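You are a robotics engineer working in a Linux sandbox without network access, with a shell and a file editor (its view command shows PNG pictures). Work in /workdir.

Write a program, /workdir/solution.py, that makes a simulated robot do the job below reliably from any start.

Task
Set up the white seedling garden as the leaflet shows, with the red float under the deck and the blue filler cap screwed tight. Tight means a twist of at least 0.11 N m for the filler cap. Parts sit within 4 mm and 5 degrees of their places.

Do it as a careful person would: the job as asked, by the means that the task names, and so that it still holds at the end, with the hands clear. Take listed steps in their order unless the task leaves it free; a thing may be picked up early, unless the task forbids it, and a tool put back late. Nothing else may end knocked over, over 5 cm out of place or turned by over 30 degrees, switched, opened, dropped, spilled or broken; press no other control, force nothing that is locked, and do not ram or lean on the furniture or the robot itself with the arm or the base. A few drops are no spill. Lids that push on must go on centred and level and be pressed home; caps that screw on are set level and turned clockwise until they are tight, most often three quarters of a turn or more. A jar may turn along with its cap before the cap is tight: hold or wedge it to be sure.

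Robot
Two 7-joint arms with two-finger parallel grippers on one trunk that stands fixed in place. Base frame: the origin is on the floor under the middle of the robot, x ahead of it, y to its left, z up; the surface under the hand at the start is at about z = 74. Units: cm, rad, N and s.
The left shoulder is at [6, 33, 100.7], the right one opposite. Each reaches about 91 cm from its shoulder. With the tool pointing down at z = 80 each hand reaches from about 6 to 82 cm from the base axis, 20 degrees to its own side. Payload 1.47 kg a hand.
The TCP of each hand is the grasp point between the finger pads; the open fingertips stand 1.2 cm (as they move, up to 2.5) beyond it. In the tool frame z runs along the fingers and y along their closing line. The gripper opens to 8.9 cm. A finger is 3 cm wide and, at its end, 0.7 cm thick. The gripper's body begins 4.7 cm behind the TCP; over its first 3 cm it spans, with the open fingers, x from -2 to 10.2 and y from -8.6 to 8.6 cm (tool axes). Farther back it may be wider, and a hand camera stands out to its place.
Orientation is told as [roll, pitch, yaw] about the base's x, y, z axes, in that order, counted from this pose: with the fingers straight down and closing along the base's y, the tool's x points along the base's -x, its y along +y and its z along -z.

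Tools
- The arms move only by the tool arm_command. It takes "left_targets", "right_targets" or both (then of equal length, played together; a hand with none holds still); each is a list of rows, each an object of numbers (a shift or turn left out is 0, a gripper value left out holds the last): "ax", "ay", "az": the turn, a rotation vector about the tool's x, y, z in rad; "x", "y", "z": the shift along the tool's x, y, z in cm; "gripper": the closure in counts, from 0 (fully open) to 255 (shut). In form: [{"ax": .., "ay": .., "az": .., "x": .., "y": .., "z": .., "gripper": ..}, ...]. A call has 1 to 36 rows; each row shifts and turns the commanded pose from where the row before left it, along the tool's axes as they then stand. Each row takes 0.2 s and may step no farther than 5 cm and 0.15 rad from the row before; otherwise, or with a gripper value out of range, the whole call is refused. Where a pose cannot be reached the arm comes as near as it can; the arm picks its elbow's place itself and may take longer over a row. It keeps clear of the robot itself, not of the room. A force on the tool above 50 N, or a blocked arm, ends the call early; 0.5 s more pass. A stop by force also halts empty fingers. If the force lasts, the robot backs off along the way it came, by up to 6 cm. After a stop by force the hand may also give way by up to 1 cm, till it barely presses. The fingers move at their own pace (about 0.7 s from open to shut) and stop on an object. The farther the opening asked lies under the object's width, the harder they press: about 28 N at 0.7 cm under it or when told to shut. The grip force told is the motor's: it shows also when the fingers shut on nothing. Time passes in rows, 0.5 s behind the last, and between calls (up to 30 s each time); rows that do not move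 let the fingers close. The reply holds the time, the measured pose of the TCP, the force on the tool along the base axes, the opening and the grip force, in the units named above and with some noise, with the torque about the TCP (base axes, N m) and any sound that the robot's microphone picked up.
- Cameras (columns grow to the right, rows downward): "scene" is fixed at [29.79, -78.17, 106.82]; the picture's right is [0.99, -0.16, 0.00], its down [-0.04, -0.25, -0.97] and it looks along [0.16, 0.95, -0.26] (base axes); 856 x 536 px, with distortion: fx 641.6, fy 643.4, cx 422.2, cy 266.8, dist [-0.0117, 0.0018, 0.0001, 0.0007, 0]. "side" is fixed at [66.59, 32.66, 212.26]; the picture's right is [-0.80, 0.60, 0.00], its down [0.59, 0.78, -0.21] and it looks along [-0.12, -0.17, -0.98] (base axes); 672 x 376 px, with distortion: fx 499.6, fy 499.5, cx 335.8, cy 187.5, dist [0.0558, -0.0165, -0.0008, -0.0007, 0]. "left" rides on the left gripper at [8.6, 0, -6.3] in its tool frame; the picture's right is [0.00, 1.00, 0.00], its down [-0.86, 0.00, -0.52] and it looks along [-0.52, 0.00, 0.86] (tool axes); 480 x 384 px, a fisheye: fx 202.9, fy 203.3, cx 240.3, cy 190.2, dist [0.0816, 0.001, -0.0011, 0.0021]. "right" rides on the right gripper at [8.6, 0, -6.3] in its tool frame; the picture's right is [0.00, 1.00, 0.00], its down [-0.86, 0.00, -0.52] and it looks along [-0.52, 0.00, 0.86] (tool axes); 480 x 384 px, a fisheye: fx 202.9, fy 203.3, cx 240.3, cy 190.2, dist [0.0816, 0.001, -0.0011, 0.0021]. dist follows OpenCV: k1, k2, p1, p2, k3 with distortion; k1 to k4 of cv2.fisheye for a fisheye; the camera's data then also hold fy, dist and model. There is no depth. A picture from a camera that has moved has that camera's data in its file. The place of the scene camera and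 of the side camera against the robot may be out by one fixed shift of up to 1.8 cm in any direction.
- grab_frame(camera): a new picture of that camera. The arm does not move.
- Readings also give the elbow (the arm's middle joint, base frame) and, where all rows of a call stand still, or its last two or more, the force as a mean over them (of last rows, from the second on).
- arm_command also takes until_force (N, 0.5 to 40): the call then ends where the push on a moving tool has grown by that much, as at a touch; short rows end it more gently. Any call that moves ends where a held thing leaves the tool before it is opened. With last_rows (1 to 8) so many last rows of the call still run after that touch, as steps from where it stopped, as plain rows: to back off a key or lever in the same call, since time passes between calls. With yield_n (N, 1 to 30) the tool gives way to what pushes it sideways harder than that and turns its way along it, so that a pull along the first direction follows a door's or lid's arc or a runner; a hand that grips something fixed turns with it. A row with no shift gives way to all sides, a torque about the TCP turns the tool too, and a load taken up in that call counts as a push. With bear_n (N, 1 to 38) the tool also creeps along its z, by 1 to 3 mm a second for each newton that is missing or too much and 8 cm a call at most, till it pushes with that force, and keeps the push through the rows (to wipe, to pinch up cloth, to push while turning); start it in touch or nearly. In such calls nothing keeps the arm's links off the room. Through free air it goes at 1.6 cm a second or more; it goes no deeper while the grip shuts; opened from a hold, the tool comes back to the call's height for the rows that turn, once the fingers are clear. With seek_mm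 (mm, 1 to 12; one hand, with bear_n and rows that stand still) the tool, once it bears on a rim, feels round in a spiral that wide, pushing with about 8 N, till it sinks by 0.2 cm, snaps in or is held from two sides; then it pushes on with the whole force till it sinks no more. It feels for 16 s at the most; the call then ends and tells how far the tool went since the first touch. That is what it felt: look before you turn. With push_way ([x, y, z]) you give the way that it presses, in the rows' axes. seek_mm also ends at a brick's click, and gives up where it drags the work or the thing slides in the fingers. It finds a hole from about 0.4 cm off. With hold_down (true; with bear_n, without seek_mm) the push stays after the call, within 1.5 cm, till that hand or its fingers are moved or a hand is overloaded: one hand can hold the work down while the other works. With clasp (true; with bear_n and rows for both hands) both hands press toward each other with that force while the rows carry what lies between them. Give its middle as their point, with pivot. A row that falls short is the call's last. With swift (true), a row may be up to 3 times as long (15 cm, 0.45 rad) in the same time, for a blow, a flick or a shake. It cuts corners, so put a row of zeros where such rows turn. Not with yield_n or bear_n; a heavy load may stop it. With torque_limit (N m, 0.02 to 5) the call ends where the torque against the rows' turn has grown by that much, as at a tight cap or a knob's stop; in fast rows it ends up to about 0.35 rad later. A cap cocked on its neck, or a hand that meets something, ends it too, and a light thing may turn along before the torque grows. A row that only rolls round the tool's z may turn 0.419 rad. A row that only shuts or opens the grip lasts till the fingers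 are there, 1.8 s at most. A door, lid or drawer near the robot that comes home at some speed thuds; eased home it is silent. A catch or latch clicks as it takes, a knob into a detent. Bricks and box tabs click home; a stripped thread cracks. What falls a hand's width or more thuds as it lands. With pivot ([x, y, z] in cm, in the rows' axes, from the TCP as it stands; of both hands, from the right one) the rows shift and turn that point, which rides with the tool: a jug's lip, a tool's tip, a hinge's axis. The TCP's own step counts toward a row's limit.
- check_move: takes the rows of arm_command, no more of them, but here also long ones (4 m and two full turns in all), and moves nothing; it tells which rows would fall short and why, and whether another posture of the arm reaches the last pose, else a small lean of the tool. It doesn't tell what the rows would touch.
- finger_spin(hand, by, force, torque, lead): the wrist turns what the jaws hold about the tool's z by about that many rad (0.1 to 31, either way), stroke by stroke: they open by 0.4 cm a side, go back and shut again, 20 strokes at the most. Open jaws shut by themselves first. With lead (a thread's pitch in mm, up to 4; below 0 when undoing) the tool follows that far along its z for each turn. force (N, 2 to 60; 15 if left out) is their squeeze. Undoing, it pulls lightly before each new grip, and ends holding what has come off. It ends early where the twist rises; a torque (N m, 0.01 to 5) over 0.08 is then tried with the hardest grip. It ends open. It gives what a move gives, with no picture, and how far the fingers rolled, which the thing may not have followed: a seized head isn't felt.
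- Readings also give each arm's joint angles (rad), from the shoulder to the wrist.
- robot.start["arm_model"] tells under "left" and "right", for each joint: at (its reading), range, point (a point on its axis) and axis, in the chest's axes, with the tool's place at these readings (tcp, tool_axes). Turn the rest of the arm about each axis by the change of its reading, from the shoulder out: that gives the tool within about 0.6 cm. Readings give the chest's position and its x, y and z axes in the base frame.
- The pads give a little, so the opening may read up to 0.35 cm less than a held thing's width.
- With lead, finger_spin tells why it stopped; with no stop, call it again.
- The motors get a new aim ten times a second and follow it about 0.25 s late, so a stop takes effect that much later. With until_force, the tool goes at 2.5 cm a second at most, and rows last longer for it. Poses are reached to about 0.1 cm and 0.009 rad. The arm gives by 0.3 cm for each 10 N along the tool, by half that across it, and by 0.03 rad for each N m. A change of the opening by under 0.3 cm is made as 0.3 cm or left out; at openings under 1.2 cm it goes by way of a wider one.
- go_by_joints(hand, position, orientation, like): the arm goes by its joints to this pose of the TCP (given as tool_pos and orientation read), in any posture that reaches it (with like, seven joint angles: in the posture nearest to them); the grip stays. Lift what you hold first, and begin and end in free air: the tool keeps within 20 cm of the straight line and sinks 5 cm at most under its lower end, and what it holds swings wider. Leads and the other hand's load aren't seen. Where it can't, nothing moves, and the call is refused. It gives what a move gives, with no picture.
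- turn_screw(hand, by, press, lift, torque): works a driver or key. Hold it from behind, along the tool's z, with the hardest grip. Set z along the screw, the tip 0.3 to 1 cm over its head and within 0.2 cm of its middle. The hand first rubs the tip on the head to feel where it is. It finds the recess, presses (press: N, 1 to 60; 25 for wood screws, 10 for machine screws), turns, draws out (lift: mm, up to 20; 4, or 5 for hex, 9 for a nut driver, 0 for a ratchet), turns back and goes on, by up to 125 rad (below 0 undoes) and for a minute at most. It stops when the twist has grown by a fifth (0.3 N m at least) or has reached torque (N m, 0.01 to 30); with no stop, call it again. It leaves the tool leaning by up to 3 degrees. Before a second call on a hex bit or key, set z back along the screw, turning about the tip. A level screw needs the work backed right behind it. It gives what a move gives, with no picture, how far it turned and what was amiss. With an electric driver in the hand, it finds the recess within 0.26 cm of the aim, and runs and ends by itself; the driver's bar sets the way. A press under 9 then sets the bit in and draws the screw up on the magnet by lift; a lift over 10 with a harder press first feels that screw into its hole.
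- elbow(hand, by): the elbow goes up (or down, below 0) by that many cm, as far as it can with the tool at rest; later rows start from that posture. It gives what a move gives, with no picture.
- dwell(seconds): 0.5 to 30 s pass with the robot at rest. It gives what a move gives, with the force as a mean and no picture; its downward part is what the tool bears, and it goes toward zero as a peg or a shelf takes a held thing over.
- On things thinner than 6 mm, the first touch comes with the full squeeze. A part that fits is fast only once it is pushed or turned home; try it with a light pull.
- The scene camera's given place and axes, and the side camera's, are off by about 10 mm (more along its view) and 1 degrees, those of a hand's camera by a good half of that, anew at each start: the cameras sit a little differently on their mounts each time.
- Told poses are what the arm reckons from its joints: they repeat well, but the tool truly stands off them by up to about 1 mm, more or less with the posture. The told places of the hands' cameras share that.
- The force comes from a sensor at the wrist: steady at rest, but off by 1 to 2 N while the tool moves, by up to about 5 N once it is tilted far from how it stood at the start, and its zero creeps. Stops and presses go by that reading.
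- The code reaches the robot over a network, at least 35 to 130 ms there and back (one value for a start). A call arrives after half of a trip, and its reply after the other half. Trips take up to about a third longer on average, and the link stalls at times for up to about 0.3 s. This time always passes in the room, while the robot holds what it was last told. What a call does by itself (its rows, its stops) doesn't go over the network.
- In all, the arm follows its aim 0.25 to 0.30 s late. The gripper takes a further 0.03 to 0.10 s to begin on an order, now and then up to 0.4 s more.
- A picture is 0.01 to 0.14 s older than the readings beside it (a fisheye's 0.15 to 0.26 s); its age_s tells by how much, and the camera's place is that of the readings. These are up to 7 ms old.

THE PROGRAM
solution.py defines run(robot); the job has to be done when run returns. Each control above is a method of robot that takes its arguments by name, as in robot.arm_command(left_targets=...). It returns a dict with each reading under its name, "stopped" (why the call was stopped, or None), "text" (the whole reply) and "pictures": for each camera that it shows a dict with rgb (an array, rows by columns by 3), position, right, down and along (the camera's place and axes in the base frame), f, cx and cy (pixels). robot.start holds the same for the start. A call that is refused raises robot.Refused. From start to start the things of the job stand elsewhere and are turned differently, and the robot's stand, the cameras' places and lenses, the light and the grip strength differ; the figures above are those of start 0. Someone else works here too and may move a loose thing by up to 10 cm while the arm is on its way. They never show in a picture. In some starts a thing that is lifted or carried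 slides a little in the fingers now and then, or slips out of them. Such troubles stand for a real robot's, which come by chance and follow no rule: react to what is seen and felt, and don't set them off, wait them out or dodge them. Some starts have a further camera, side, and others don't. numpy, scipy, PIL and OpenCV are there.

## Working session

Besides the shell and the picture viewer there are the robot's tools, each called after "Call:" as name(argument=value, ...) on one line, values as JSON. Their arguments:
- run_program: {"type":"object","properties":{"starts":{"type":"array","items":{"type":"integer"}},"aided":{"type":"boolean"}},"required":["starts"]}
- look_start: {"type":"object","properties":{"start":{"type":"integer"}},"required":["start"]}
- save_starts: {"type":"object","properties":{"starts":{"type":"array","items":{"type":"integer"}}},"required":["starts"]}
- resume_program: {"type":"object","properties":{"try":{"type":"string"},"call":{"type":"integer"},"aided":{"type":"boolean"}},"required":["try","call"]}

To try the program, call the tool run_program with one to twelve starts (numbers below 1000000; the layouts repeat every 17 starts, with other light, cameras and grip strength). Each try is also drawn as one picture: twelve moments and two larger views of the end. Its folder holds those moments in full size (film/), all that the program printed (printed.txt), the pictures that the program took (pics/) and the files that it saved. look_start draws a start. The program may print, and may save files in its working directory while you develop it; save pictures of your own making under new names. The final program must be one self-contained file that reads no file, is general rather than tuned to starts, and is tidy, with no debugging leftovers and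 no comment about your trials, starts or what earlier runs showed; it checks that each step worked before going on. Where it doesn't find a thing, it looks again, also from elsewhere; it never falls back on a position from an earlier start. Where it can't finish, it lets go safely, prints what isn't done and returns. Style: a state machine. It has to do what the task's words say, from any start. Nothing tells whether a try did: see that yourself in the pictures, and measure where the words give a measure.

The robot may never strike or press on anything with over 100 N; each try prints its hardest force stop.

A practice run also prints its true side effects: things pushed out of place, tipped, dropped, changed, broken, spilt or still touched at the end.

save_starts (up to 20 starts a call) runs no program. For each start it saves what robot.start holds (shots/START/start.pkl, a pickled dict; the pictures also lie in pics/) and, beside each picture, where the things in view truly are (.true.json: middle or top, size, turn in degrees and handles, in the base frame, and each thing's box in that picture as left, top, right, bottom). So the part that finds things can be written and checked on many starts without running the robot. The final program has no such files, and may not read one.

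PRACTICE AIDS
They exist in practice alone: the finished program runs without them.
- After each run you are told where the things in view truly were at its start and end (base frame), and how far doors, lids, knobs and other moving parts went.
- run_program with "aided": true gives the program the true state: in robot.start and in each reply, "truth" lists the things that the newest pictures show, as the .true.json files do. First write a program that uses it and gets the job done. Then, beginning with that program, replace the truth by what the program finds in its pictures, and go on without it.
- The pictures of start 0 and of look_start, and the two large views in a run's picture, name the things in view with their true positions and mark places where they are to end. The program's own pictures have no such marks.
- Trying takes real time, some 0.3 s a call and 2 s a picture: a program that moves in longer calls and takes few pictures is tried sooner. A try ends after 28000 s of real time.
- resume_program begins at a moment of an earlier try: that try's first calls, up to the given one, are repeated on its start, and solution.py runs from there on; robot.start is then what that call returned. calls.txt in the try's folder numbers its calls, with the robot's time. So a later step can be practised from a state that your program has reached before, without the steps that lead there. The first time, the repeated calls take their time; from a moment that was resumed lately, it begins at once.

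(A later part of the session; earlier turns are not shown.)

```bash
cd /workdir && cat src/e_*.py src/f_*.py
```

```text
# ---------------------------------------------------------------- the arms' geometry

FULL_OPENING = 8.9
ARM_MARGIN, HAND_MARGIN = 1.5, 0.1
ELBOW_OFFSETS = (0.0, -6.0, 6.0, -12.0, 12.0, -19.0, 19.0)


def fingertip(opening):
    """How far the fingertips stand beyond the TCP."""
    return np.sqrt(5.5 ** 2 - (opening / 2 - 0.9) ** 2) - 3.0


def finger_beads(opening):
    """Spheres (x, y, z, radius) for the fingers and their knuckles, in the tool frame."""
    tip, y = fingertip(opening), opening / 2
    rows = [(x, y + 0.35, tip - z, 0.4) for x in (-1.1, -0.4, 0.4, 1.1) for z in (0.35, 1.1)]
    rows += [(x, y + 0.7, tip - z, 0.75) for x in (-0.75, 0.75) for z in (2.2, 3.3, 4.4)]
    rows += [(0, y + 1.7, tip - 5.6, 1.5), (0, 4.0 + 0.72 * y, tip - 7.2, 1.6)]
    return np.vstack([rows, np.multiply(rows, (1, -1, 1, 1))])


PALM_BEADS = np.array(
    [(0, y, -7.1, 2.7) for y in (-2.9, 0, 2.9)] + [(0, y, -10.8, 3.2) for y in (-2.3, 2.3)]
    + [(0, y, -15, 3.9) for y in (-1.5, 1.5)]
    + [(-3.8, 0, -9.7, 2.7), (9.3, 0, -8.1, 2.4), (6.8, 0, -10, 1.1), (4.8, 0, -11.3, 1.1)])


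class Arm:
    """The kinematics and bulk of one arm, for many postures at once."""

    def __init__(self, start, side):
        model = start["arm_model"][side]
        chest = pose(start["chest position"], np.transpose(start["chest axes"]))
        self.sign = 1 if side == "left" else -1
        self.zero, self.limits = np.array(model["at"]), np.array(model["range"])
        self.points = carry(chest, model["point"])
        self.axes = unit(np.array(model["axis"]) @ chest[:3, :3].T)
        self.tip = chest @ pose(model["tcp"], turn(turn_of(np.transpose(model["tool_axes"]))))
        self.twists = np.zeros((7, 4, 4))
        self.twists[:, :3, :3] = np.cross(np.eye(3), self.axes[:, None])
        self.twists[:, :3, 3] = np.cross(self.points, self.axes)
        self.shoulder = shoulder = self.points[0]
        elbow, wrist = self.points[3], self.points[4]
        _, back, down, out, rear, across, _ = self.axes * self.sign
        self.bulk = [
            (0, shoulder - 6.5 * back, 5.5), (1, shoulder - 10 * down - 6.5 * back, 5.5),
            (1, shoulder - 19 * down, 5.0), (2, elbow - 3 * out, 5.0),
            (2, elbow - 3 * out + 7 * down, 5.0), (3, elbow + 7.5 * out, 6.3),
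            (3, wrist + 27 * rear + 7.5 * out, 5.8), (3, wrist + 27 * rear, 4.5),
            (3, wrist + 17 * rear, 4.3), (4, wrist + 7 * rear + 6 * across, 4.0),
            (4, wrist + 5.5 * across, 4.5), (4, wrist - 1.5 * across, 4.5),
            (6, carry(self.tip, (0, 0, -26)), 4.3), (6, carry(self.tip, (0, 0, -19)), 4.3)]

    def links(self, joints):
        """How each link has moved from the model's posture."""
        angles = (joints - self.zero)[..., None, None]
        links = np.eye(4) + np.sin(angles) * self.twists
        links += (1 - np.cos(angles)) * (self.twists @ self.twists)
        for k in range(1, 7):
            links[:, k] = links[:, k - 1] @ links[:, k]
        return links

    def tools(self, joints):
        return self.links(joints)[:, 6] @ self.tip

    def spheres(self, joints, hand):
        """The centres and radii of the arm's spheres, followed by those of the hand."""
        links = self.links(joints)
        centres = [links[:, k, :3, :3] @ centre + links[:, k, :3, 3] for k, centre, _ in self.bulk]
        tools = links[:, 6] @ self.tip
        held = hand[:, :3] @ tools[:, :3, :3].swapaxes(1, 2) + tools[:, None, :3, 3]
        radii = np.r_[[radius + ARM_MARGIN for _, _, radius in self.bulk], hand[:, 3] + HAND_MARGIN]
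        return np.concatenate([np.stack(centres, axis=1), held], axis=1), radii

    def seeds(self, goals):
        """Elbow-up postures that point toward the goals."""
        away = goals[:, :3, 3] - 24.7 * goals[:, :3, 2] - self.shoulder
        bearing = np.arctan2(away[:, 1], away[:, 0])
        reach = np.clip((norm(away) - 35) / 35, 0, 1)
        joints = np.tile([0.0, -0.4, 0.0, 2.2, 0.0, 1.3, 0.1], (len(goals), 1))
        joints[:, 0] = -self.sign * bearing
        return joints + reach[:, None] * np.array([0, 1.4, 0, -1.5, 0, -0.2, 0])

    def solve(self, goals, joints, offsets=None):
        """Postures that reach the goals from the given ones, and which of them do.

        With offsets, the elbow is drawn that far sideways out of the arm's upright plane.
        """
        joints = np.array(joints, float)
        sideways = unit(np.cross(UP, goals[:, :3, 3] - 24.7 * goals[:, :3, 2] - self.shoulder))
        for count in range(10 if offsets is None else 22):
            links = self.links(joints)
            tools = links[:, 6] @ self.tip
            axes = np.einsum("nkij,kj->nki", links[..., :3, :3], self.axes)
            points = np.einsum("nkij,kj->nki", links[..., :3, :3], self.points) + links[..., :3, 3]
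            sine = np.cross(tools[:, :3, :3], goals[:, :3, :3], axis=1).sum(axis=2) / 2
            cosine = (np.sum(tools[:, :3, :3] * goals[:, :3, :3], axis=(1, 2)) - 1) / 2
            error = np.zeros((len(goals), 7))
            slope = np.zeros((len(goals), 7, 7))
            error[:, :3] = (goals - tools)[:, :3, 3] / 30
            error[:, 3:6] = unit(sine) * np.arctan2(norm(sine), cosine)[:, None]
            slope[..., :3] = np.cross(axes, tools[:, None, :3, 3] - points) / 30
            slope[..., 3:6] = axes
            if offsets is not None and count < 15:
                swing = np.cross(axes[:, :3], points[:, 3:4] - points[:, :3])
                slope[:, :3, 6] = np.einsum("nki,ni->nk", swing, sideways) / 120
                error[:, 6] = (offsets - np.sum((points[:, 3] - self.shoulder) * sideways, 1)) / 120
            damping = (2e-4 + 0.03 * norm(error[:, :6]))[:, None, None] * np.eye(7)
            step = np.linalg.solve(slope @ slope.swapaxes(1, 2) + damping, slope @ error[..., None])
            joints += step[..., 0] / np.maximum(1, np.abs(step[:, :6]).max(axis=1) / 0.5)
        if offsets is not None:
            joints[:, 6] = wrap(joints[:, 6])
        return joints, (norm(error[:, :6]) < 2e-3) & (self.slack(joints) > 0.12)

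    def slack(self, joints):
        """How far the postures are from a joint's limit, a straight elbow or a locked shoulder.

        Near that lock, a small move of the tool swings the elbow far out.
        """
        room = np.minimum(joints - self.limits[:, 0], self.limits[:, 1] - joints).min(axis=1)
        lock = np.hypot(joints[:, 1], np.cos(joints[:, 2]))
        return np.min([room, joints[:, 3] - 0.58, lock - 0.3], axis=0)


# ---------------------------------------------------------------- seeing

CELL = 0.5
GRID = np.stack(np.meshgrid(np.arange(15, 105, CELL), np.arange(-75, 75, CELL), indexing="ij"), -1)
DRAWS = np.random.default_rng(0).uniform(-2, 2, (1500, 12))


class Match(namedtuple("Match", "frame hits count correction spread")):
    """A fitted pose, at which so many hits were found of a count of points that should show."""

    @property
    def share(self):
        return self.hits / (self.count + 3)

    @property
    def weight(self):
        """What speaks for the pose, less what speaks against it."""
        return self.hits - 0.4 * self.count


def tint(colours):
    red, green, blue = np.moveaxis(np.log(np.maximum(colours, 0) + 6), -1, 0)
    return np.stack([red - green, green - blue, 0.1 * (red + green + blue)], axis=-1)


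class View:
    """A picture from a hand's fisheye camera."""

    def __init__(self, hand, picture):
        self.hand, self.tool = hand, hand.frame
        axes = np.transpose([picture["right"], picture["down"], picture["along"]])
        self.told = pose(picture["position"], turn(turn_of(axes)))
        self.focus = np.array([picture["f"], picture["fy"]])
        self.centre = np.array([picture["cx"], picture["cy"]])
        self.lens = np.r_[picture["dist"][::-1], 1.0]
        self.colours = cv2.GaussianBlur(picture["rgb"].astype(np.float32), (0, 0), 0.6)
        self.free = np.zeros(self.colours.shape[:2], np.uint8)
        cv2.circle(self.free, self.centre.astype(int), 228, 1, -1)
        self.free[:6] = self.free[325:] = 0
        fingers = finger_beads(hand.opening)
        centres = carry(hand.frame, fingers[:, :3])
        sizes = self.focus[0] * (fingers[:, 3] + hand.doubt) / norm(centres - self.camera[:3, 3])
        for pixel, size in zip(self.project(centres), sizes):
            cv2.circle(self.free, pixel.astype(int), int(1.15 * size), 0, -1)

    @property
    def camera(self):
        return self.told @ self.hand.correction

    def carried(self):
        """The same picture as if it had been taken from where the hand is now."""
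        view = copy(self)
        view.told = self.hand.frame @ inverse(self.tool) @ self.told
        return view

    def project(self, points, camera=None):
        camera = self.camera if camera is None else camera
        local = (points - camera[:3, 3]) @ camera[:3, :3]
        angle = np.arctan2(norm(local[..., :2]), local[..., 2])
        bent = angle * np.polyval(self.lens, angle ** 2)
        return self.centre + self.focus * unit(local[..., :2]) * bent[..., None]

    def sample(self, pixels):
        return cv2.remap(self.colours, pixels.astype(np.float32), None, cv2.INTER_CUBIC)

    def shows(self, points, scenery):
        """Which points are in the picture and hidden neither by the hand nor by the scenery."""
        pixels = np.clip(self.project(points), 0, np.subtract(self.free.shape[::-1], 1)).astype(int)
        shown = self.free[pixels[..., 1], pixels[..., 0]] > 0
        if scenery and shown.any():
            shown[shown] = ~scenery.hide(self.camera[:3, 3], points[shown])
        return shown

    def tints(self, points, scenery=None):
        """The tints seen at a table of points, and which of the points show."""
        return tint(self.sample(self.project(points))) - self.hand.wood, self.shows(points, scenery)

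    def plan(self, grid, z, scenery=None):
        return self.tints(np.dstack([grid, np.full(grid.shape[:2], z)]), scenery)

    def edge_profiles(self, points, tangents, outward, looks, reach):
        """Scan across expected edges, in half pixels: their normals, where edges are, how sure."""
        pixels = self.project(points)
        along = unit(self.project(points + 0.01 * tangents) - pixels)
        normals = along[:, ::-1] * (1, -1)
        leaving = np.sum(normals * (self.project(points + 0.01 * outward) - pixels), axis=1)
        normals *= np.where(leaving < 0, -1, 1)[:, None]
        steps = np.arange(-2 * reach - 4, 2 * reach + 5) / 2
        lines = pixels[:, None] + steps[:, None] * normals[:, None]
        profile = sum(self.sample(lines + k * along[:, None]) for k in (-1, 0, 1)) / 3
        contrast = norm(profile[:, 2:] - profile[:, :-2])
        before, peak, after = contrast[:, 2:-4], contrast[:, 3:-3], contrast[:, 4:-2]
        tints = tint(profile) - self.hand.wood
        unlike = norm(tints - looks[:, None, :3])
        step = looks[:, 3:4] * (unlike[:, 8:] - unlike[:, :-8])
        step += looks[:, 4:] * norm(tints[:, 8:] - tints[:, :-8])
        sure = np.clip(step / 0.08 - 0.3, 0, 1) * np.clip(peak / 4 - 0.3, 0, 1)
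        sure *= ((peak >= before) & (peak > after)) * (0.6 + 0.4 * np.tanh(peak / 15))
        places = steps[4:-4] + 0.25 * (before - after) / np.minimum(before - 2 * peak + after, -1e-6)
        return normals, places, sure


def edge_look(colour):
    """An edge's inner colour, how much a step to that colour counts and how much any step does."""
    if colour is None:
        return 0, 0, 0, 0, 0.7
    return *COLOURS[colour], 1, 2.0 * (colour == "clear")


def opaque(solids):
    return Bodies([solid for solid in solids if solid.colour != "clear"] + [block(1, 1, 0, 1)])


def visible_edges(thing, view, scenery, alone):
    """Points, tangents, outward ways and looks of the edges that a view should show."""
    rows = []
    for part in [thing] if alone else [thing] + thing.riders:
        frame = part.frame
        eye = carry(inverse(frame), view.camera[:3, 3])
        for edges in part.kind.edges:
            points, tangents, outward = edges.seen_from(eye)
            row = np.c_[carry(frame, points), tangents @ frame[:3, :3].T, outward @ frame[:3, :3].T,
                        np.tile(edge_look(edges.colour), (len(points), 1))]
            if part.kind.places == ROUND and not edges.painted:
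                beyond = 2 * (points + 0.3 * unit(outward)) - eye
                row = row[~opaque(part.kind.solids).hide(eye, beyond)]
            rows.append(row)
    rows = np.vstack(rows)
    return np.hsplit(rows[view.shows(rows[:, :3], scenery)], (3, 6, 9))


def scan(thing, views, others, pivot, spread, widest, alone):
    """Edge profiles in all views, with how each point would shift for each unknown.

    Edges close to the camera get a blur above one, as they magnify the shape's own errors.
    """
    scenery = opaque(others + thing.solids())
    found = []
    for view in views:
        points, *rest = visible_edges(thing, view, scenery, alone)
        if len(points) < 8:
            continue
        normals, places, sure = view.edge_profiles(points, *rest, widest)
        pixels, slopes = view.project(points), []
        for column in spread.T * 0.01:
            moved = carry(pivot @ nudge(column[:6]) @ inverse(pivot), points)
            shifted = view.project(moved, view.camera @ nudge(column[6:]))
            slopes.append(np.sum((shifted - pixels) * normals, axis=1) / 0.01)
        blur = np.maximum(1, 13 / norm(points - view.camera[:3, 3]))
        found.append((np.transpose(slopes), places, sure, blur[:, None]))
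    return [np.vstack(column) for column in zip(*found)]


def vote(slopes, sure):
    """The values of the unknowns, out of many drawn, that bring most points near an edge."""
    some = slice(None, None, 1 + len(slopes) // 400)
    slopes, best = slopes[some], np.zeros(slopes.shape[1])
    for scale, width in ((1.0, 3.0), (0.25, 1.5)):
        heat = ndimage.grey_dilation(sure[some], structure=-0.3 * (np.arange(-6, 7)[None] / width) ** 2)
        heat = np.pad(np.maximum(heat, 0), ((0, 0), (1, 1)))
        draws = np.vstack([best, best + scale * DRAWS[:, :len(best)]])
        index = np.clip(np.rint(2 * draws @ slopes.T) + heat.shape[1] // 2, 0, heat.shape[1] - 1)
        scores = heat[np.arange(len(slopes)), index.astype(int)].mean(axis=1)
        best = draws[np.argmax(scores - 0.004 * np.sum(draws ** 2, axis=1))]
    return best


def credit(thing, views, others):
    """How far the views bear a thing out by its kind's tell, from 0 to 1."""
    tell, passed = thing.kind.tell, [True] * 2
    for view in views:
        sights = unit(carry(inverse(thing.frame), view.camera[:3, 3]) - tell.points)
        tints, shown = view.tints(carry(thing.frame, tell.points)[None], opaque(others))
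        passed.extend(tell.test(tints[0, shown[0] & (np.sum(sights * tell.normals, axis=1) > 0.35)]))
    return np.interp(np.mean(passed), (tell.low, tell.high), (0, 1))


def fit(thing, views, others, spread, pivot=None, alone=False):
    """Fit the edges of a thing, and of its riders, to the views. Nothing is changed.

    spread tells how far the thing may be off: six amounts for shifts and turns in the pivot
    frame, or a matrix whose columns also hold six for the camera's mount. others are solids
    that may hide it.
    """
    if np.ndim(spread) == 1:
        spread = np.eye(12, 6)[:, np.flatnonzero(spread)] * np.extract(spread, spread)
    pivot = thing.frame if pivot is None else pivot
    frame, hand = thing.frame, views[0].hand
    correction, total = hand.correction, np.zeros(spread.shape[1])
    match = Match(frame, 0.0, 0, correction, spread)
    for round_ in range(3):
        scanned = scan(thing, views, others, pivot, spread, 4 if round_ else 24, alone)
        if not scanned:
            break
        slopes, places, sure, blur = scanned
        change = np.zeros_like(total) if round_ else vote(slopes, sure)
        slopes, places = slopes / blur, places / blur
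        for width in (2.0, 1.5, 1.0, 0.8):
            misses = places - (slopes @ change)[:, None]
            nearest = np.argmax(sure * np.exp(-0.5 * (misses / (1.5 * width)) ** 2), axis=1)[:, None]
            miss, trust = (np.take_along_axis(a, nearest, 1)[:, 0] for a in (misses, sure))
            weights = trust / (1 + (miss / width) ** 2) ** 2
            firmness = slopes.T @ (slopes * weights[:, None]) + np.eye(len(total))
            change += np.linalg.solve(firmness, slopes.T @ (weights * miss) - total - change)
        total += change
        shift = spread @ total
        thing.frame = pivot @ nudge(shift[:6]) @ inverse(pivot) @ frame
        hand.correction = correction @ nudge(shift[6:])
        hits = np.minimum(trust / 0.5, 1) * np.exp(-0.5 * miss ** 2)
        match = Match(thing.frame, hits.sum(), len(hits), hand.correction,
                      spread @ np.linalg.cholesky(np.linalg.inv(firmness)))
    if thing.kind.tell:
        match = match._replace(hits=match.hits * credit(thing, views, others))
    thing.frame, hand.correction = frame, correction
    return match


def likeness(views, grid, z, colour, scenery):
    """How much each point of a level grid looks like the colour, over all views that show it."""
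    total, count = 0.0, 0.3
    for view in views:
        tints, shown = view.plan(grid, z, scenery)
        like = 1 - norm(tints - COLOURS[colour]) / norm(np.array(COLOURS[colour]))
        total, count = total + shown * np.clip(like, 0, 0.7) / 0.7, count + shown
    return (total / count).astype(np.float32)


def spot(thing, views, others, rest, area, yaws=None):
    """Frames at which the colours in the views suggest the thing, resting in the given way."""
    (x0, x1), (y0, y1) = area
    rows, columns = (np.flatnonzero((axis >= low) & (axis <= high)) for axis, low, high
                     in ((GRID[:, 0, 0], x0, x1), (GRID[0, :, 1], y0, y1)))
    grid, scenery = GRID[np.ix_(rows, columns)], Bodies(others) if others else None
    marks = placed(rest, [solid for solid in thing.solids(thing.frame) if solid.colour])
    plans = [likeness(views, grid, mark.frame[2, 3], mark.colour, scenery) for mark in marks]
    size = int(max(norm(mark.frame[:2, 3]) + norm(mark.half) for mark in marks) / CELL) + 6
    window = np.stack(np.mgrid[-size:size + 1, -size:size + 1], axis=-1) * CELL
    if yaws is None:
        places = thing.kind.places if rest[2, 2] ** 2 > 0.9 else 1
        yaws = np.arange(0, 2 * np.pi / places, 0.3 if size < 16 or places == ROUND else 0.1)
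    scores = np.zeros((len(yaws),) + grid.shape[:2], np.float32)
    for score, yaw in zip(scores, yaws):
        for mark, plan in zip(placed(upright(0, 0, 0, yaw), marks), plans):
            gap = Bodies([mark]).distance(np.dstack([window, np.full(window.shape[:2], mark.frame[2, 3])]))
            inside, band = gap < 0.2, (gap > 0.5) & (gap < 2.0)
            kernel = (inside / inside.sum() - band / band.sum()) / len(marks)
            score += cv2.filter2D(plan, -1, kernel, borderType=cv2.BORDER_REFLECT)
    near = (np.count_nonzero(yaws < yaws[0] + 1.2), 7, 7)
    peaks = np.argwhere((scores == ndimage.maximum_filter(scores, near, mode="wrap")) & (scores > 0.08))
    peaks = peaks[np.argsort(-scores[tuple(peaks.T)])][:200]
    return [(upright(*grid[i, j], 0, yaws[k]) @ rest, scores[k, i, j]) for k, i, j in peaks]


class Hull:
    """The space about a point that all views show in a kind's colour."""

    def __init__(self, kind, views, others, centre):
        marks = [solid for solid in kind.solids if solid.colour]
        cube = np.array(list(product(np.linspace(-0.85, 0.85, 5), repeat=3)))
        self.points = np.vstack([
            carry(mark.frame, (cube * mark.half)[norm(cube[:, :2] * mark.half[:2]) < mark.radius][::2])
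            for mark in marks if mark.colour == marks[0].colour])
        self.size, self.vivid = norm(self.points.std(axis=0)), norm(COLOURS[marks[0].colour][:2]) > 0.6
        self.cell = (norm(np.ptp(self.points, axis=0)) + 8) / 40
        self.corner = np.r_[centre[:2] - 20 * self.cell, TABLE]
        grid, scenery = self.corner[:2] + self.cell * np.stack(np.mgrid[:41, :41], axis=-1), opaque(others)
        self.values = np.dstack([likeness(views, grid, z, marks[0].colour, scenery) ** 2
                                 for z in TABLE + np.arange(0, 16, self.cell)])

    def fill(self, frames):
        """How well things at the frames lie within it."""
        cells = (frames[..., :3, :3] @ self.points.T + frames[..., :3, 3:] - self.corner[:, None]) / self.cell
        return ndimage.map_coordinates(self.values, np.moveaxis(cells, -2, 0), order=1).mean(axis=-1)

    def admits(self, thing):
        """Whether a thing lies within it and accounts for most of it; a dull colour tells nothing."""
        fill = self.fill(thing.frame)
        points = self.corner + self.cell * np.argwhere(self.values >= 0.7 * fill)
        return not self.vivid or fill > 0.25 and np.mean(Bodies(thing.solids()).distance(points) > 1.2) < 0.3

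    def guesses(self, count):
        """Frames, turned in any way, that fill it best: the ends of many climbs by random steps."""
        core = ndimage.gaussian_filter(self.values, self.size / 2 / self.cell)
        best = pose(self.corner + self.cell * np.array(np.unravel_index(core.argmax(), core.shape)))
        chance, middle = np.random.default_rng(0), pose(self.points.mean(axis=0))
        for shift, swing in ((0.3, 3), (0.3, 0.4), (0.2, 0.3), (0.1, 0.15), (0.05, 0.07), (0.02, 0.03)):
            draws = chance.normal(size=(40 * 80, 6)) * (np.arange(40 * 80) % 80 > 0)[:, None]
            steps = np.tile(np.eye(4), (len(draws), 1, 1))
            steps[:, :3, :3] = Rotation.from_rotvec(swing * draws[:, 3:]).as_matrix()
            steps[:, :3, 3] = shift * self.size * draws[:, :3]
            frames = best[..., None, :, :] @ steps.reshape(40, 80, 4, 4)
            best = frames[np.arange(40), self.fill(frames @ inverse(middle)).argmax(axis=1)]
        best = best @ inverse(middle)
        return best[np.argsort(-self.fill(best))[:count]]
```

```bash
cd /workdir && cat src/g_*.py src/h_*.py
```

```text
# ---------------------------------------------------------------- moving a hand

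CAMERA_SPOT, CAMERA_LEAN = np.array([8.65, 0.0, -6.3]), 0.544
CAMERA_SIGHT = turn((0, -CAMERA_LEAN, 0)) @ UP
GRIP_COUNTS = ((0.0, 0.6, 1.2, 2.6, 4.68, 6.81, 8.89), (255, 240, 220, 180, 120, 60, 0))
MOST_ROWS, GIVE, LOOKING_OPENING = 36, 0.06, 8.0
SLANT_CHOICES = np.array([0, -0.25, 0.2])
JOINT_REACH = np.array([1, 1, 1, 1, 0.5, 0.5, 0.2])
CLUTTER = block(200, 300, 0, TABLE + 7.2, x=115)


def rows_between(start, goal, step=4.0):
    """The rows of arm_command that lead straight from one pose to another."""
    spin = turn_of(inverse(start) @ goal)
    shift = start[:3, :3].T @ (goal - start)[:3, 3]
    count = min(int(max(norm(shift) / step, norm(spin) / 0.13)) + 1, MOST_ROWS)
    values = [np.r_[turn(-spin * k / count) @ shift, spin] / count for k in range(count)]
    return [dict(zip(("x", "y", "z", "ax", "ay", "az"), row.tolist())) for row in values]


class Hand:
    """One arm with its gripper and camera."""

    def __init__(self, room, side):
        self.room, self.side, self.riders = room, side, []
        self.arm = Arm(room.readings, side)
        self.home, self.aim, self.trail = self.joints, self.frame, [self.joints]
        self.correction, self.doubt, self.wood = np.eye(4), 0.8, np.zeros(3)

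    def reading(self, name):
        return np.array(self.room.readings[f"{self.side}_{name}"], float)

    @property
    def other(self):
        return self.room.hands[self.side == "left"]

    @property
    def frame(self):
        rotation = Rotation.from_euler("xyz", self.reading("orientation")).as_matrix()
        return pose(self.reading("tool_pos"), rotation @ TOOL_DOWN)

    @property
    def joints(self):
        return self.reading("joint angles")

    @property
    def opening(self):
        return float(self.reading("gripper_width"))

    @property
    def grips(self):
        """Whether the fingers press on something."""
        return self.opening > 0.15 and self.reading("grip_force") > 5

    def beads(self, opening=None):
        return np.vstack([PALM_BEADS, finger_beads(self.opening if opening is None else opening)])

    def solids(self, joints):
        centres, radii = self.arm.spheres(joints[None], self.beads()[::2])
        return [peg(r, z - r, z + r, x, y) for (x, y, z), r in zip(centres[0], radii)]

    # Planning

    def gaps(self, joints, obstacles, spheres):
        """How far each sphere of the arm and hand keeps from the obstacles, in each posture."""
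        centres, radii = self.arm.spheres(joints, spheres)
        gaps = obstacles.distance(centres) - radii
        own = len(self.arm.bulk)
        trunk = Bodies([peg(9, 0, self.arm.shoulder[2] + 6, *self.arm.shoulder[:2])])
        gaps[:, own:] = np.minimum(gaps[:, own:], trunk.distance(centres[:, own:]) - radii[own:])
        return gaps

    def postures(self, strokes, obstacles, spheres):
        """For each stroke, a row of tool poses, the cost and first posture of its best way."""
        strokes, ways = np.asarray(strokes), len(ELBOW_OFFSETS)
        goals, offsets = np.repeat(strokes, ways, axis=0), np.tile(ELBOW_OFFSETS, len(strokes))
        wrists = goals[..., :3, 3] - 24.7 * goals[..., :3, 2]
        alive = np.flatnonzero((norm(wrists - self.arm.shoulder) < 72.5).all(axis=1))
        costs, first = 0.02 * np.abs(offsets), self.arm.seeds(goals[:, 0])
        joints, own = first[alive], len(self.arm.bulk)
        for k in range(goals.shape[1]):
            if not len(alive):
                break
            joints, good = self.arm.solve(goals[alive, k], joints, None if k else offsets[alive])
            if not k:
                first[alive] = joints
                costs[alive] += 0.04 * np.abs(joints - self.joints).sum(axis=1)
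            gaps = self.gaps(joints, obstacles, spheres)
            cramped = np.maximum(1 - gaps[:, :own].min(axis=1) / 4, 0) ** 2
            cramped += np.maximum(1 - gaps[:, own:].min(axis=1) / 1.0, 0) ** 2
            cramped += np.maximum(1 - self.arm.slack(joints) / 0.5, 0) ** 2
            cramped += np.maximum(1 - np.abs(joints[:, 5]) / 0.4, 0) ** 2
            costs[alive] += 3 * cramped / goals.shape[1]
            good &= gaps.min(axis=1) > 0
            alive, joints = alive[good], joints[good]
        costs[np.setdiff1d(np.arange(len(costs)), alive)] = np.inf
        best = np.argmin(costs.reshape(-1, ways), axis=1) + ways * np.arange(len(strokes))
        return costs[best], first[best]

    def swing_room(self, centre, sense, spheres, obstacles):
        """How far the tool can turn about the upright line through a point, up to half a turn."""
        joints, about = self.joints[None], pose(centre)
        for angle in sense * np.arange(1, 22) * 0.15:
            goal = about @ upright(0, 0, 0, angle) @ inverse(about) @ self.frame
            joints, good = self.arm.solve(goal[None], joints)
            if not good[0] or self.gaps(joints, obstacles, spheres).min() < 0:
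                break
        return angle - sense * 0.15

    def lifted(self, joints):
        """Postures with the tool raised, and drawn in a little where the arm is stretched."""
        tool = self.arm.tools(joints[None])[0]
        inward = (self.arm.shoulder - tool[:3, 3]) * (1, 1, 0)
        inward = unit(inward) * np.clip((norm(inward) - 55) / 40, 0, 0.4)
        found = []
        for height in (4, 8, 13, 19, 26):
            goal = pose(height * (UP + inward * (height > 4))) @ tool
            (joints,), (good,) = self.arm.solve(goal[None], joints[None])
            found += [joints] * bool(good)
        return found

    def detours(self, start, goal):
        """High postures between two others, with the elbow in all its places, and the way back."""
        middle = self.arm.tools((start + goal)[None] / 2)[0]
        spots = [(*middle[:2, 3], middle[2, 3] + 8), (42, 20 * self.arm.sign, TABLE + 40)]
        tools = np.repeat([pose(spot, middle[:3, :3]) for spot in spots], len(ELBOW_OFFSETS), 0)
        joints, _ = self.arm.solve(tools, self.arm.seeds(tools), np.tile(ELBOW_OFFSETS, 2))
        joints[:, 6] = (start[6] + goal[6]) / 2
        return [*joints[self.arm.slack(joints) > 0.12], *self.trail[-5:-1] * (not self.riders)]

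    def leg(self, start, goal):
        """Postures from one to another; with a load they keep it level and on a straight line."""
        ends = self.arm.tools(np.array([start, goal]))
        count = int(norm((ends[1] - ends[0])[:3, 3]) / 12 + np.abs(goal - start)[:6].max()) + 1
        shares = np.linspace(0, 1, 1 + (count if self.riders else 1))[:, None]
        joints = start + shares * (goal - start)
        if len(joints) > 2:
            tools, wanted = self.arm.tools(joints), ends[0] + shares[..., None] * (ends[1] - ends[0])
            for tool, between in zip(tools, wanted):
                upward = tool[:3, :3] @ unit(between[2, :3])
                tool[:] = pose(between[:3, 3], turn(np.cross(upward, UP)) @ tool[:3, :3])
            solved, good = self.arm.solve(tools[1:-1], joints[1:-1])
            joints[1:-1][good] = solved[good]
        return joints

    def sweep(self, postures):
        """The postures that the arm passes; None if the tool would stray or sag on the way."""
        passed = []
        for start, goal in zip(postures, postures[1:]):
            shares = np.linspace(0, 1, 4 + int(np.abs(goal - start) @ JOINT_REACH / 0.04))[:, None]
            passed.append(start + shares * (goal - start))
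            path = self.arm.tools(passed[-1])[:, :3, 3]
            if (norm(path - path[0] - shares * (path[-1] - path[0])).max() > 15
                    or path[:, 2].min() < min(path[0, 2], path[-1, 2]) - 3.5):
                return None
        return np.vstack(passed)

    def route(self, goal):
        """The postures to stop at on the way to a goal posture."""
        start, spheres = self.joints, self.beads()
        for load in self.riders:
            spheres = np.vstack([spheres, beads(load.solids(self.frame))])
        solids = self.room.obstacles(self)
        near, wide = Bodies(solids), Bodies(solids + [CLUTTER])
        ends = self.gaps(np.array([start, goal]), near, spheres)
        wanted = np.r_[np.zeros(len(self.arm.bulk)), np.full(len(spheres), 1.2)]
        sides = [[start] + self.lifted(start), [goal] + self.lifted(goal), self.detours(start, goal)]
        nodes = np.vstack(sides)
        side = np.repeat([0, 1, 2], [len(postures) for postures in sides])
        spans = np.abs(nodes[:, None] - nodes) @ JOINT_REACH
        places = self.arm.tools(nodes)[:, :3, 3]
        lengths, last, legs = spans + 0.3, len(sides[0]), {}

        def passable(a, b):
            legs[a, b] = self.leg(nodes[a], nodes[b])
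            joints = self.sweep(legs[a, b])
            short = norm((places[a] - places[b])[:2]) < 4 and spans[a, b] < 0.3
            local = short or side[a] == side[b] < 2
            allowed = np.min([wanted] + [ends[k] - 0.3 for k in {side[a], side[b]} - {2}
                                         if local or {a, b} & {0, last}], axis=0)
            return joints is not None and (self.gaps(joints, near if local else wide, spheres) > allowed).all()

        while True:
            _, before = dijkstra(lengths, indices=last, return_predecessors=True)
            chain = [0]
            while chain[-1] not in (last, -9999):
                chain.append(before[chain[-1]])
            if chain[-1] != last:
                raise Unreachable(f"the {self.side} arm has no clear way")
            for a, b in zip(chain, chain[1:]):
                if (a, b) not in legs and not passable(a, b):
                    lengths[a, b] = lengths[b, a] = np.inf
                    break
            else:
                return np.vstack([legs[pair][1:] for pair in zip(chain, chain[1:])])

    # Acting

    def travel(self, goal):
        """Go to a posture through free air."""
        for joints in self.route(goal):
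            tool = self.arm.tools(joints[None])[0]
            angles = Rotation.from_matrix(tool[:3, :3] @ TOOL_DOWN).as_euler("xyz")
            stopped = self.room.call("go_by_joints", hand=self.side, position=tool[:3, 3].tolist(),
                                     orientation=angles.tolist(), like=joints.tolist())
            self.aim = tool
            self.trail.append(joints)
            if stopped or self.riders and not self.grips:
                raise Setback(f"the {self.side} arm was stopped, or lost its load, on its way")

    def command(self, rows, **options):
        """Play rows; tells why they were cut short, if they were."""
        stopped = self.room.call("arm_command", **{self.side + "_targets": rows}, **options)
        if stopped or "bear_n" in options:
            self.aim = self.frame
        return stopped

    def shift(self, goal, step=4.0, **options):
        """Move the tool straight to a pose."""
        miss = inverse(self.frame) @ self.aim
        start = self.aim if norm(miss[:3, 3]) + 20 * norm(turn_of(miss)) < 0.25 else self.frame
        self.aim = goal
        return self.command(rows_between(start, goal, step), **options)

    def swing(self, centre, angle, step, **options):
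        """Turn the tool about the upright line through a point."""
        count = min(int(abs(angle) / step) + 1, MOST_ROWS)
        row = dict(zip(("ax", "ay", "az"), (self.frame[2, :3] * angle / count).tolist()))
        pivot = carry(inverse(self.frame), centre).tolist()
        self.aim = upright(*centre, angle) @ pose(-centre) @ self.aim
        return self.command([row] * count, pivot=pivot, **options)

    def bearing(self, force):
        """The options that make the tool push straight down with a force."""
        return {"bear_n": force, "push_way": (-self.frame[2, :3]).tolist()}

    def twist(self, centre):
        """The mean torque on the tool about the upright line through a point."""
        self.room.call("dwell", seconds=0.5)
        lever = (self.frame[:3, 3] - centre) / 100
        return (self.reading("torque") + np.cross(lever, self.reading("wrist_force")))[2]

    def press(self, force, **options):
        self.command([{"z": 0.0}] * 4, **self.bearing(force), **options)

    def ease(self):
        """Take the strain of a push off the arm, so that it won't sink when the fingers open."""
        self.command(rows_between(self.frame, raised(self.frame, GIVE * self.reading("wrist_force")[2])))
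        self.aim = self.frame

    def set_opening(self, opening):
        self.command([{"gripper": int(round(np.interp(opening, *GRIP_COUNTS)))}])

    def picture(self):
        self.room.call("dwell", seconds=0.5)
        return View(self, self.room.robot.grab_frame(camera=self.side)["pictures"][self.side])

    def look_at(self, point, distance, bearing, slant):
        """Take a picture of a point, looking along about this bearing and this far off upright."""
        tools = []
        for heading, lean in product(bearing + np.array([0, -0.3, 0.3]), slant + SLANT_CHOICES):
            rotation = turn(heading * UP) @ turn((0, CAMERA_LEAN - lean, 0)) @ TOOL_DOWN
            tools.append([pose(point - rotation @ (CAMERA_SPOT + distance * CAMERA_SIGHT), rotation)])
        obstacles = Bodies(self.room.obstacles(self) + [CLUTTER])
        costs, joints = self.postures(tools, obstacles, self.beads(FULL_OPENING) + (0, 0, 0, 1.5))
        costs += np.tile(0.2 * np.arange(len(SLANT_CHOICES)), 3)
        if np.isinf(costs.min()):
            raise Unreachable(f"the {self.side} camera can't be brought into place")
        self.travel(joints[np.argmin(costs)])
        if self.opening < LOOKING_OPENING - 0.3:
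            self.set_opening(LOOKING_OPENING)
        return self.picture()

    def look_round(self, point, distance, bearings, slant=0.55):
        """Pictures of a point from each of the bearings that the hand can take."""
        views = []
        for bearing in bearings:
            with suppress(Unreachable):
                views.append(self.look_at(np.array(point), distance, bearing, slant))
        return views

    def rest(self):
        """Go out of the other hand's way."""
        y = min(32, self.room.wall - 22) if self.side == "left" else -46
        if norm(self.frame[:3, 3] - (30, y, 114)) > 2:
            tools = [[upright(30, y, 114, yaw) @ pose(rotation=TOOL_DOWN)] for yaw in range(6)]
            costs, joints = self.postures(tools, Bodies(self.room.obstacles(self)), self.beads())
            self.travel(joints[np.argmin(costs)])
        self.home = self.joints



# ---------------------------------------------------------------- the room as it is known

WALL_BEHIND_EDGE = 3.0
STANDING = pose((0, 0, TABLE))
FOUND, FAINT = 0.4, 0.3
# How far a part may be off in the fingers: if it has kept its place, if it is long, if it has slid.
HELD = np.array([0.06, 0.04, 0.06, 0.003, 0.006, 0.003])
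HELD_LONG = np.array([0.08, 0.06, 0.15, 0.015, 0.03, 0.006])
SLID = np.array([0.5, 0.0, 0.5, 0.0, 0.11, 0.0])
# Room kept free for tall things until they have been found.
UNSURVEYED = [block(200, 300, 0, TABLE + 20, x=125), block(200, 300, 0, TABLE + 28, x=168)]


def standing(doubt):
    """The spread of a thing that stands where it is thought to, give or take the doubt."""
    return np.array([doubt, doubt, 0, 0, 0, 0.06 * doubt])


def loose(kind, doubt):
    """The spread, in its own axes, of a thing that may be off in every way."""
    swing = doubt / max(norm(beads(kind.solids)[:, :3].std(axis=0)), 2) / 2
    return np.array([doubt, doubt, doubt, swing, swing, swing * (kind.places < ROUND)])


def with_mount(shift, share=1.0):
    """The spread of a standing thing's place together with that of a camera's mount."""
    return np.diag([shift, shift, 0, 0, 0, 0.06 * shift] + [0.4 * share] * 3
                   + [0.01 * share] * 3)[:, [0, 1, 5, 6, 7, 8, 9, 10, 11]]


def likest_turn(kind, yaw):
    """The nearest turn about its z after which a thing of the kind looks the same."""
    return yaw - wrap(yaw, 2 * np.pi / kind.places) * (kind.places < ROUND)


def is_at(thing, frame):
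    """Whether the thing has the given place, or one that looks the same."""
    alike = likest_turn(thing.kind, yaw_of(inverse(frame) @ thing.frame))
    moved = carry(frame @ upright(0, 0, 0, alike) @ inverse(thing.frame), thing.outline)
    return norm(moved - thing.outline).max() < 0.6


def fit_from(frames, thing, views, others, spread, pivot=None):
    """The best match of a thing that is fitted from each of the frames. Nothing is changed."""
    believed, matches = thing.frame, []
    for thing.frame in frames:
        about = pose(thing.middle, thing.frame[:3, :3]) if pivot is None else pivot
        matches.append(fit(thing, views, others, spread, about))
    thing.frame = believed
    return max(matches, key=lambda match: match.weight)


class Room:
    """The robot, its latest readings and the things that it has found or misses."""

    def __init__(self, robot):
        self.robot, self.readings = robot, robot.start
        self.left, self.right = self.hands = [Hand(self, side) for side in HANDS]
        self.things, self.missing, self.unknown = [], {}, UNSURVEYED
        self.tank = self.top = None
        views = [View(hand, robot.start["pictures"][hand.side]) for hand in self.hands]
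        for view in views:
            tints, shown = view.plan(GRID[50:130:2, 50:240:2], TABLE)
            wooden = shown & (norm(tints[..., :2] - (0.27, 0.38)) < 0.2)
            view.hand.wood = np.median(tints[wooden], axis=0)
        self.first_views = views
        self.find_table(views[:1])

    def call(self, control, **arguments):
        """Use one of the robot's controls; tells why it was stopped, if it was."""
        self.readings = getattr(self.robot, control)(**arguments)
        return self.readings["stopped"]

    def scenery(self, but=()):
        """The solids of all known things but the given ones."""
        return [solid for thing in self.things if thing not in but
                for solid in placed(thing.frame, thing.kind.solids)]

    def obstacles(self, hand, but=(), later=False):
        """All that a hand and its load must keep clear of, now or once the other is at rest."""
        room = [block(400, 400, 0, TABLE), block(400, 100, 0, 300, y=self.wall + 50), *self.unknown]
        for thing, haunts in self.missing.items():
            more = 10 * bool(thing.riders)
            room += [solid._replace(half=solid.half + (more, more, 0), radius=solid.radius + more)
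                     for frame in haunts for solid in placed(frame, thing.solids(thing.frame))]
        other = hand.other.solids(hand.other.home if later else hand.other.joints)
        return room + other + self.scenery([*but, *hand.riders])

    def is_free(self, thing, margin):
        """Whether the thing's core keeps so far from all other things."""
        others = Bodies(self.scenery(thing.group()) + [block(1, 1, 0, 1)])
        return others.distance(beads(thing.solids())[:, :3]).min() > margin

    def find_table(self, views):
        """Find the table top's extent, where the wood's colour ends; the wall is at its left."""
        wooden = shown = 0
        for view in views:
            tints, seen = view.plan(GRID, TABLE)
            wooden += seen & (norm(tints[..., :2]) < 0.17) & (tints[..., 2] > -0.2)
            shown += seen
        evidence = wooden - 0.4 * shown
        left = 200 + np.argmax(np.cumsum(evidence[60:120, 200:].sum(axis=0)))
        depth = np.cumsum(evidence[:, left - 40:left - 4].sum(axis=1))
        front, back = np.argmin(depth[:80]), np.argmax(depth)
        self.top = np.array([GRID[[front, back], 0, 0], GRID[0, [0, left], 1]])

    @property
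    def wall(self):
        return self.top[1, 1] + WALL_BEHIND_EDGE

    def floors(self):
        """The heights and areas of the places that a part may lie on: the table and the tank."""
        floors = [(TABLE, self.top + (2, -2))]
        if self.tank in self.things:
            covered = any(rider.kind is DECK for rider in self.tank.riders)
            reach = np.abs(self.tank.frame[:2, :2]) @ (15, 5.5)
            floors.append((TABLE + (LEDGE + PLATE if covered else FLOOR),
                           self.tank.frame[:2, 3:] + np.outer(reach, (-1, 1))))
        return floors

    def look(self, point, distance, bearings=(-1, 0, 1), slant=0.55, ahead=None):
        """Pictures of a point from several sides, by the nearest free hand that can take them."""
        views = []
        hands = sorted(self.hands, key=lambda hand: norm(hand.frame[:3, 3] - point))
        for farther, hand in product((0, 12), hands):
            if len(views) < 2 and not hand.riders:
                if not hand.other.riders:
                    hand.other.rest()
                middle = np.arctan2(*(point - hand.arm.shoulder)[1::-1]) if ahead is None else ahead
                views += hand.look_round(point, distance + farther, middle + np.array(bearings), slant)
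        return views

    # Measuring what is where it should be

    def refit(self, thing, views, doubt):
        """Measure where a thing is, first with what it stands on; what isn't there is missed."""
        root = thing.root()
        for each, spread in [(root, standing(doubt))] + [(thing, standing(0.1))] * (thing is not root):
            others, pivot = self.scenery(each.group()), pose(each.middle)
            match = fit(each, views, others, spread, pivot, alone=each is not root)
            if match.share > FOUND:
                each.frame = match.frame
            latest = fit(each, views[-1:], others, standing(0.05), pivot)
            if latest.share < FAINT and latest.count > 20:
                self.miss(each)
                raise Setback(f"the {each.name} isn't where it was")

    def is_seated(self, part, views):
        """Whether the views show the part at its seat rather than anywhere near it."""
        others, pivot = self.scenery(part.group()), pose(part.middle, part.frame[:3, :3])
        seated, best = (fit(part, views, others, loose(part.kind, doubt), pivot, alone=True)
                        for doubt in (0.06, 0.5))
        share = max(seated.share, best.share * is_at(part, best.frame))
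        return share > max(part.kind.least, best.share - 0.15)

    def orient(self, thing, views, spread):
        """Settle which way round a nearly symmetrical thing stands."""
        frames = thing.frame, thing.frame @ upright(0, 0, 0, np.pi)
        thing.frame = fit_from(frames, thing, views, self.scenery([thing]), spread).frame

    def calibrate(self, hand, deck, views, deck_doubt, mount_doubt=1.0):
        """Find how the hand's camera truly sits, from views of the deck from several sides."""
        views = [view for view in views if view.hand is hand]
        spread = with_mount(deck_doubt, mount_doubt)
        for batch in [[view] for view in views] + [views]:
            if batch is views:
                spread = with_mount(0.1, 0.3)
            match = fit(deck, batch, self.scenery([deck]), spread)
            if match.share > 0.6:
                deck.frame, hand.correction, spread = match.frame, match.correction, match.spread
        if match.share < 0.6:
            raise Setback(f"the {hand.side} camera's pictures of the deck don't agree")
        hand.doubt = 0.2

    # Finding what isn't

    def miss(self, thing, *haunts):
        """Take a thing out of the room, and note the frames at which it may yet be."""
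        thing.mount(None)
        self.things = [other for other in self.things if other not in thing.group()]
        self.missing[thing] = haunts or [thing.frame]

    def take_stock(self, views):
        """Miss the loose parts that the views should show and don't."""
        for thing in self.things:
            if thing.kind.grips and not thing.base:
                match = fit(thing, views, self.scenery([thing]), standing(0.2), pose(thing.middle))
                if match.count > 60 and match.share < FAINT:
                    self.miss(thing)

    def find(self, thing, views, area, rest=STANDING, yaws=None, tries=5):
        """Ratings and frames of the places where a thing like this one seems to rest."""
        others, believed, found = self.scenery(thing.group()), thing.frame, []
        doubt = 0.5 if thing.kind.places == ROUND else 1.0
        turns = thing.kind.places < ROUND or rest[2, 2] ** 2 < 0.9
        spread = np.array([doubt, doubt, 0, 0, 0, 0.08 * turns])
        for thing.frame, score in spot(thing, views, others, rest, area, yaws):
            if tries and self.is_free(thing, -0.05):
                match, tries = fit(thing, views, others, spread, pose(thing.middle)), tries - 1
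                if match.share > FOUND and match.hits > 20:
                    found.append((match.share * score ** 0.3, match.frame))
        thing.frame = believed
        return sorted(found, key=lambda pair: -pair[0])

    def add(self, make, views, count=1, area=None, **options):
        """Find so many things of a sort standing on the table; tells those that weren't found."""
        wanted = [make() for _ in range(count)]
        area = self.top + (2, -2) if area is None else area
        for _, frame in self.find(make(), views, area, tries=6 + 2 * count, **options):
            if wanted:
                wanted[0].frame = frame
                if self.is_free(wanted[0], 0.2):
                    self.things += wanted.pop(0).group()
        return wanted

    def pin_down(self, thing, views):
        """Measure how a thing lies about where it is thought to be; tells whether it is there."""
        kind, others = thing.kind, self.scenery(thing.group())
        hull = Hull(kind, views, others, thing.middle) if kind.pinches else None
        starts = [thing.frame, *hull.guesses(12)] if hull else [thing.frame]
        free = fit_from(starts, thing, views, others, loose(kind, 0.4))
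        centre, rests = carry(inverse(thing.frame), thing.middle), []
        for thing.frame in thing.frame, free.frame:
            floor = min((floor for floor, _ in self.floors()), key=lambda floor: abs(floor - thing.floor))
            for lean in {0, *kind.leans}:
                step = 0.52 if 0 < lean < INVERTED else 7 if kind.places == ROUND else np.pi
                for yaw in yaw_of(thing.frame) + np.arange(0, 6, step):
                    frame = upright(0, 0, 0, yaw) @ resting(kind, lean, floor)
                    rests.append(pose((*(thing.middle - carry(frame, centre))[:2], 0)) @ frame)
        level = fit_from(rests, thing, views, others, np.array([0.6, 0.6, 0, 0, 0, 0.13]), pose(thing.middle))
        match = free if free.weight > level.weight + 0.08 * level.count else level
        roll = np.arctan2(-match.frame[2, 1], -match.frame[2, 0]) * (match is free)
        thing.frame = match.frame @ upright(0, 0, 0, likest_turn(kind, roll))
        return match.share > kind.least + 0.1 and (not hull or hull.admits(thing))

    def refind(self, thing, views, tried):
        """Look for a missing thing in the views, and make sure of it from close by.

        tried lists the points at which it has been looked for in vain.
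        """
        others, guesses = self.scenery(thing.group()), []
        for (floor, area), lean in product(self.floors(), {0, *thing.kind.leans}):
            rest = resting(thing.kind, lean, floor)
            guesses += self.find(thing, views, area, rest, tries=3)
            propped = spot(thing, views, others, raised(rest, 1.5), area)[:2] if thing.kind.pinches else []
            guesses += [(0.3 * score, frame) for frame, score in propped if score > 0.3]
        for frame in self.missing[thing]:
            near = fit_from([frame, raised(frame, 1.2)], thing, views, others, loose(thing.kind, 0.6))
            guesses += [(near.share, near.frame)] * int(near.share > FOUND)
        most = len(tried) + 2
        for _, thing.frame in sorted(guesses, key=lambda pair: -pair[0]):
            if len(tried) < most and all(norm(thing.middle - point) > 3 for point in tried):
                tried.append(thing.middle)
                close = self.look(thing.middle, 42 if thing.riders else 22)
                there = self.pin_down(thing, close + views[-3:])
                stayed = any(norm((thing.frame - frame)[:3, 3]) < 2 for frame in self.missing[thing])
                if there and (stayed or self.is_free(thing, -0.3)):
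                    del self.missing[thing]
                    self.things += thing.group()
                    return
```

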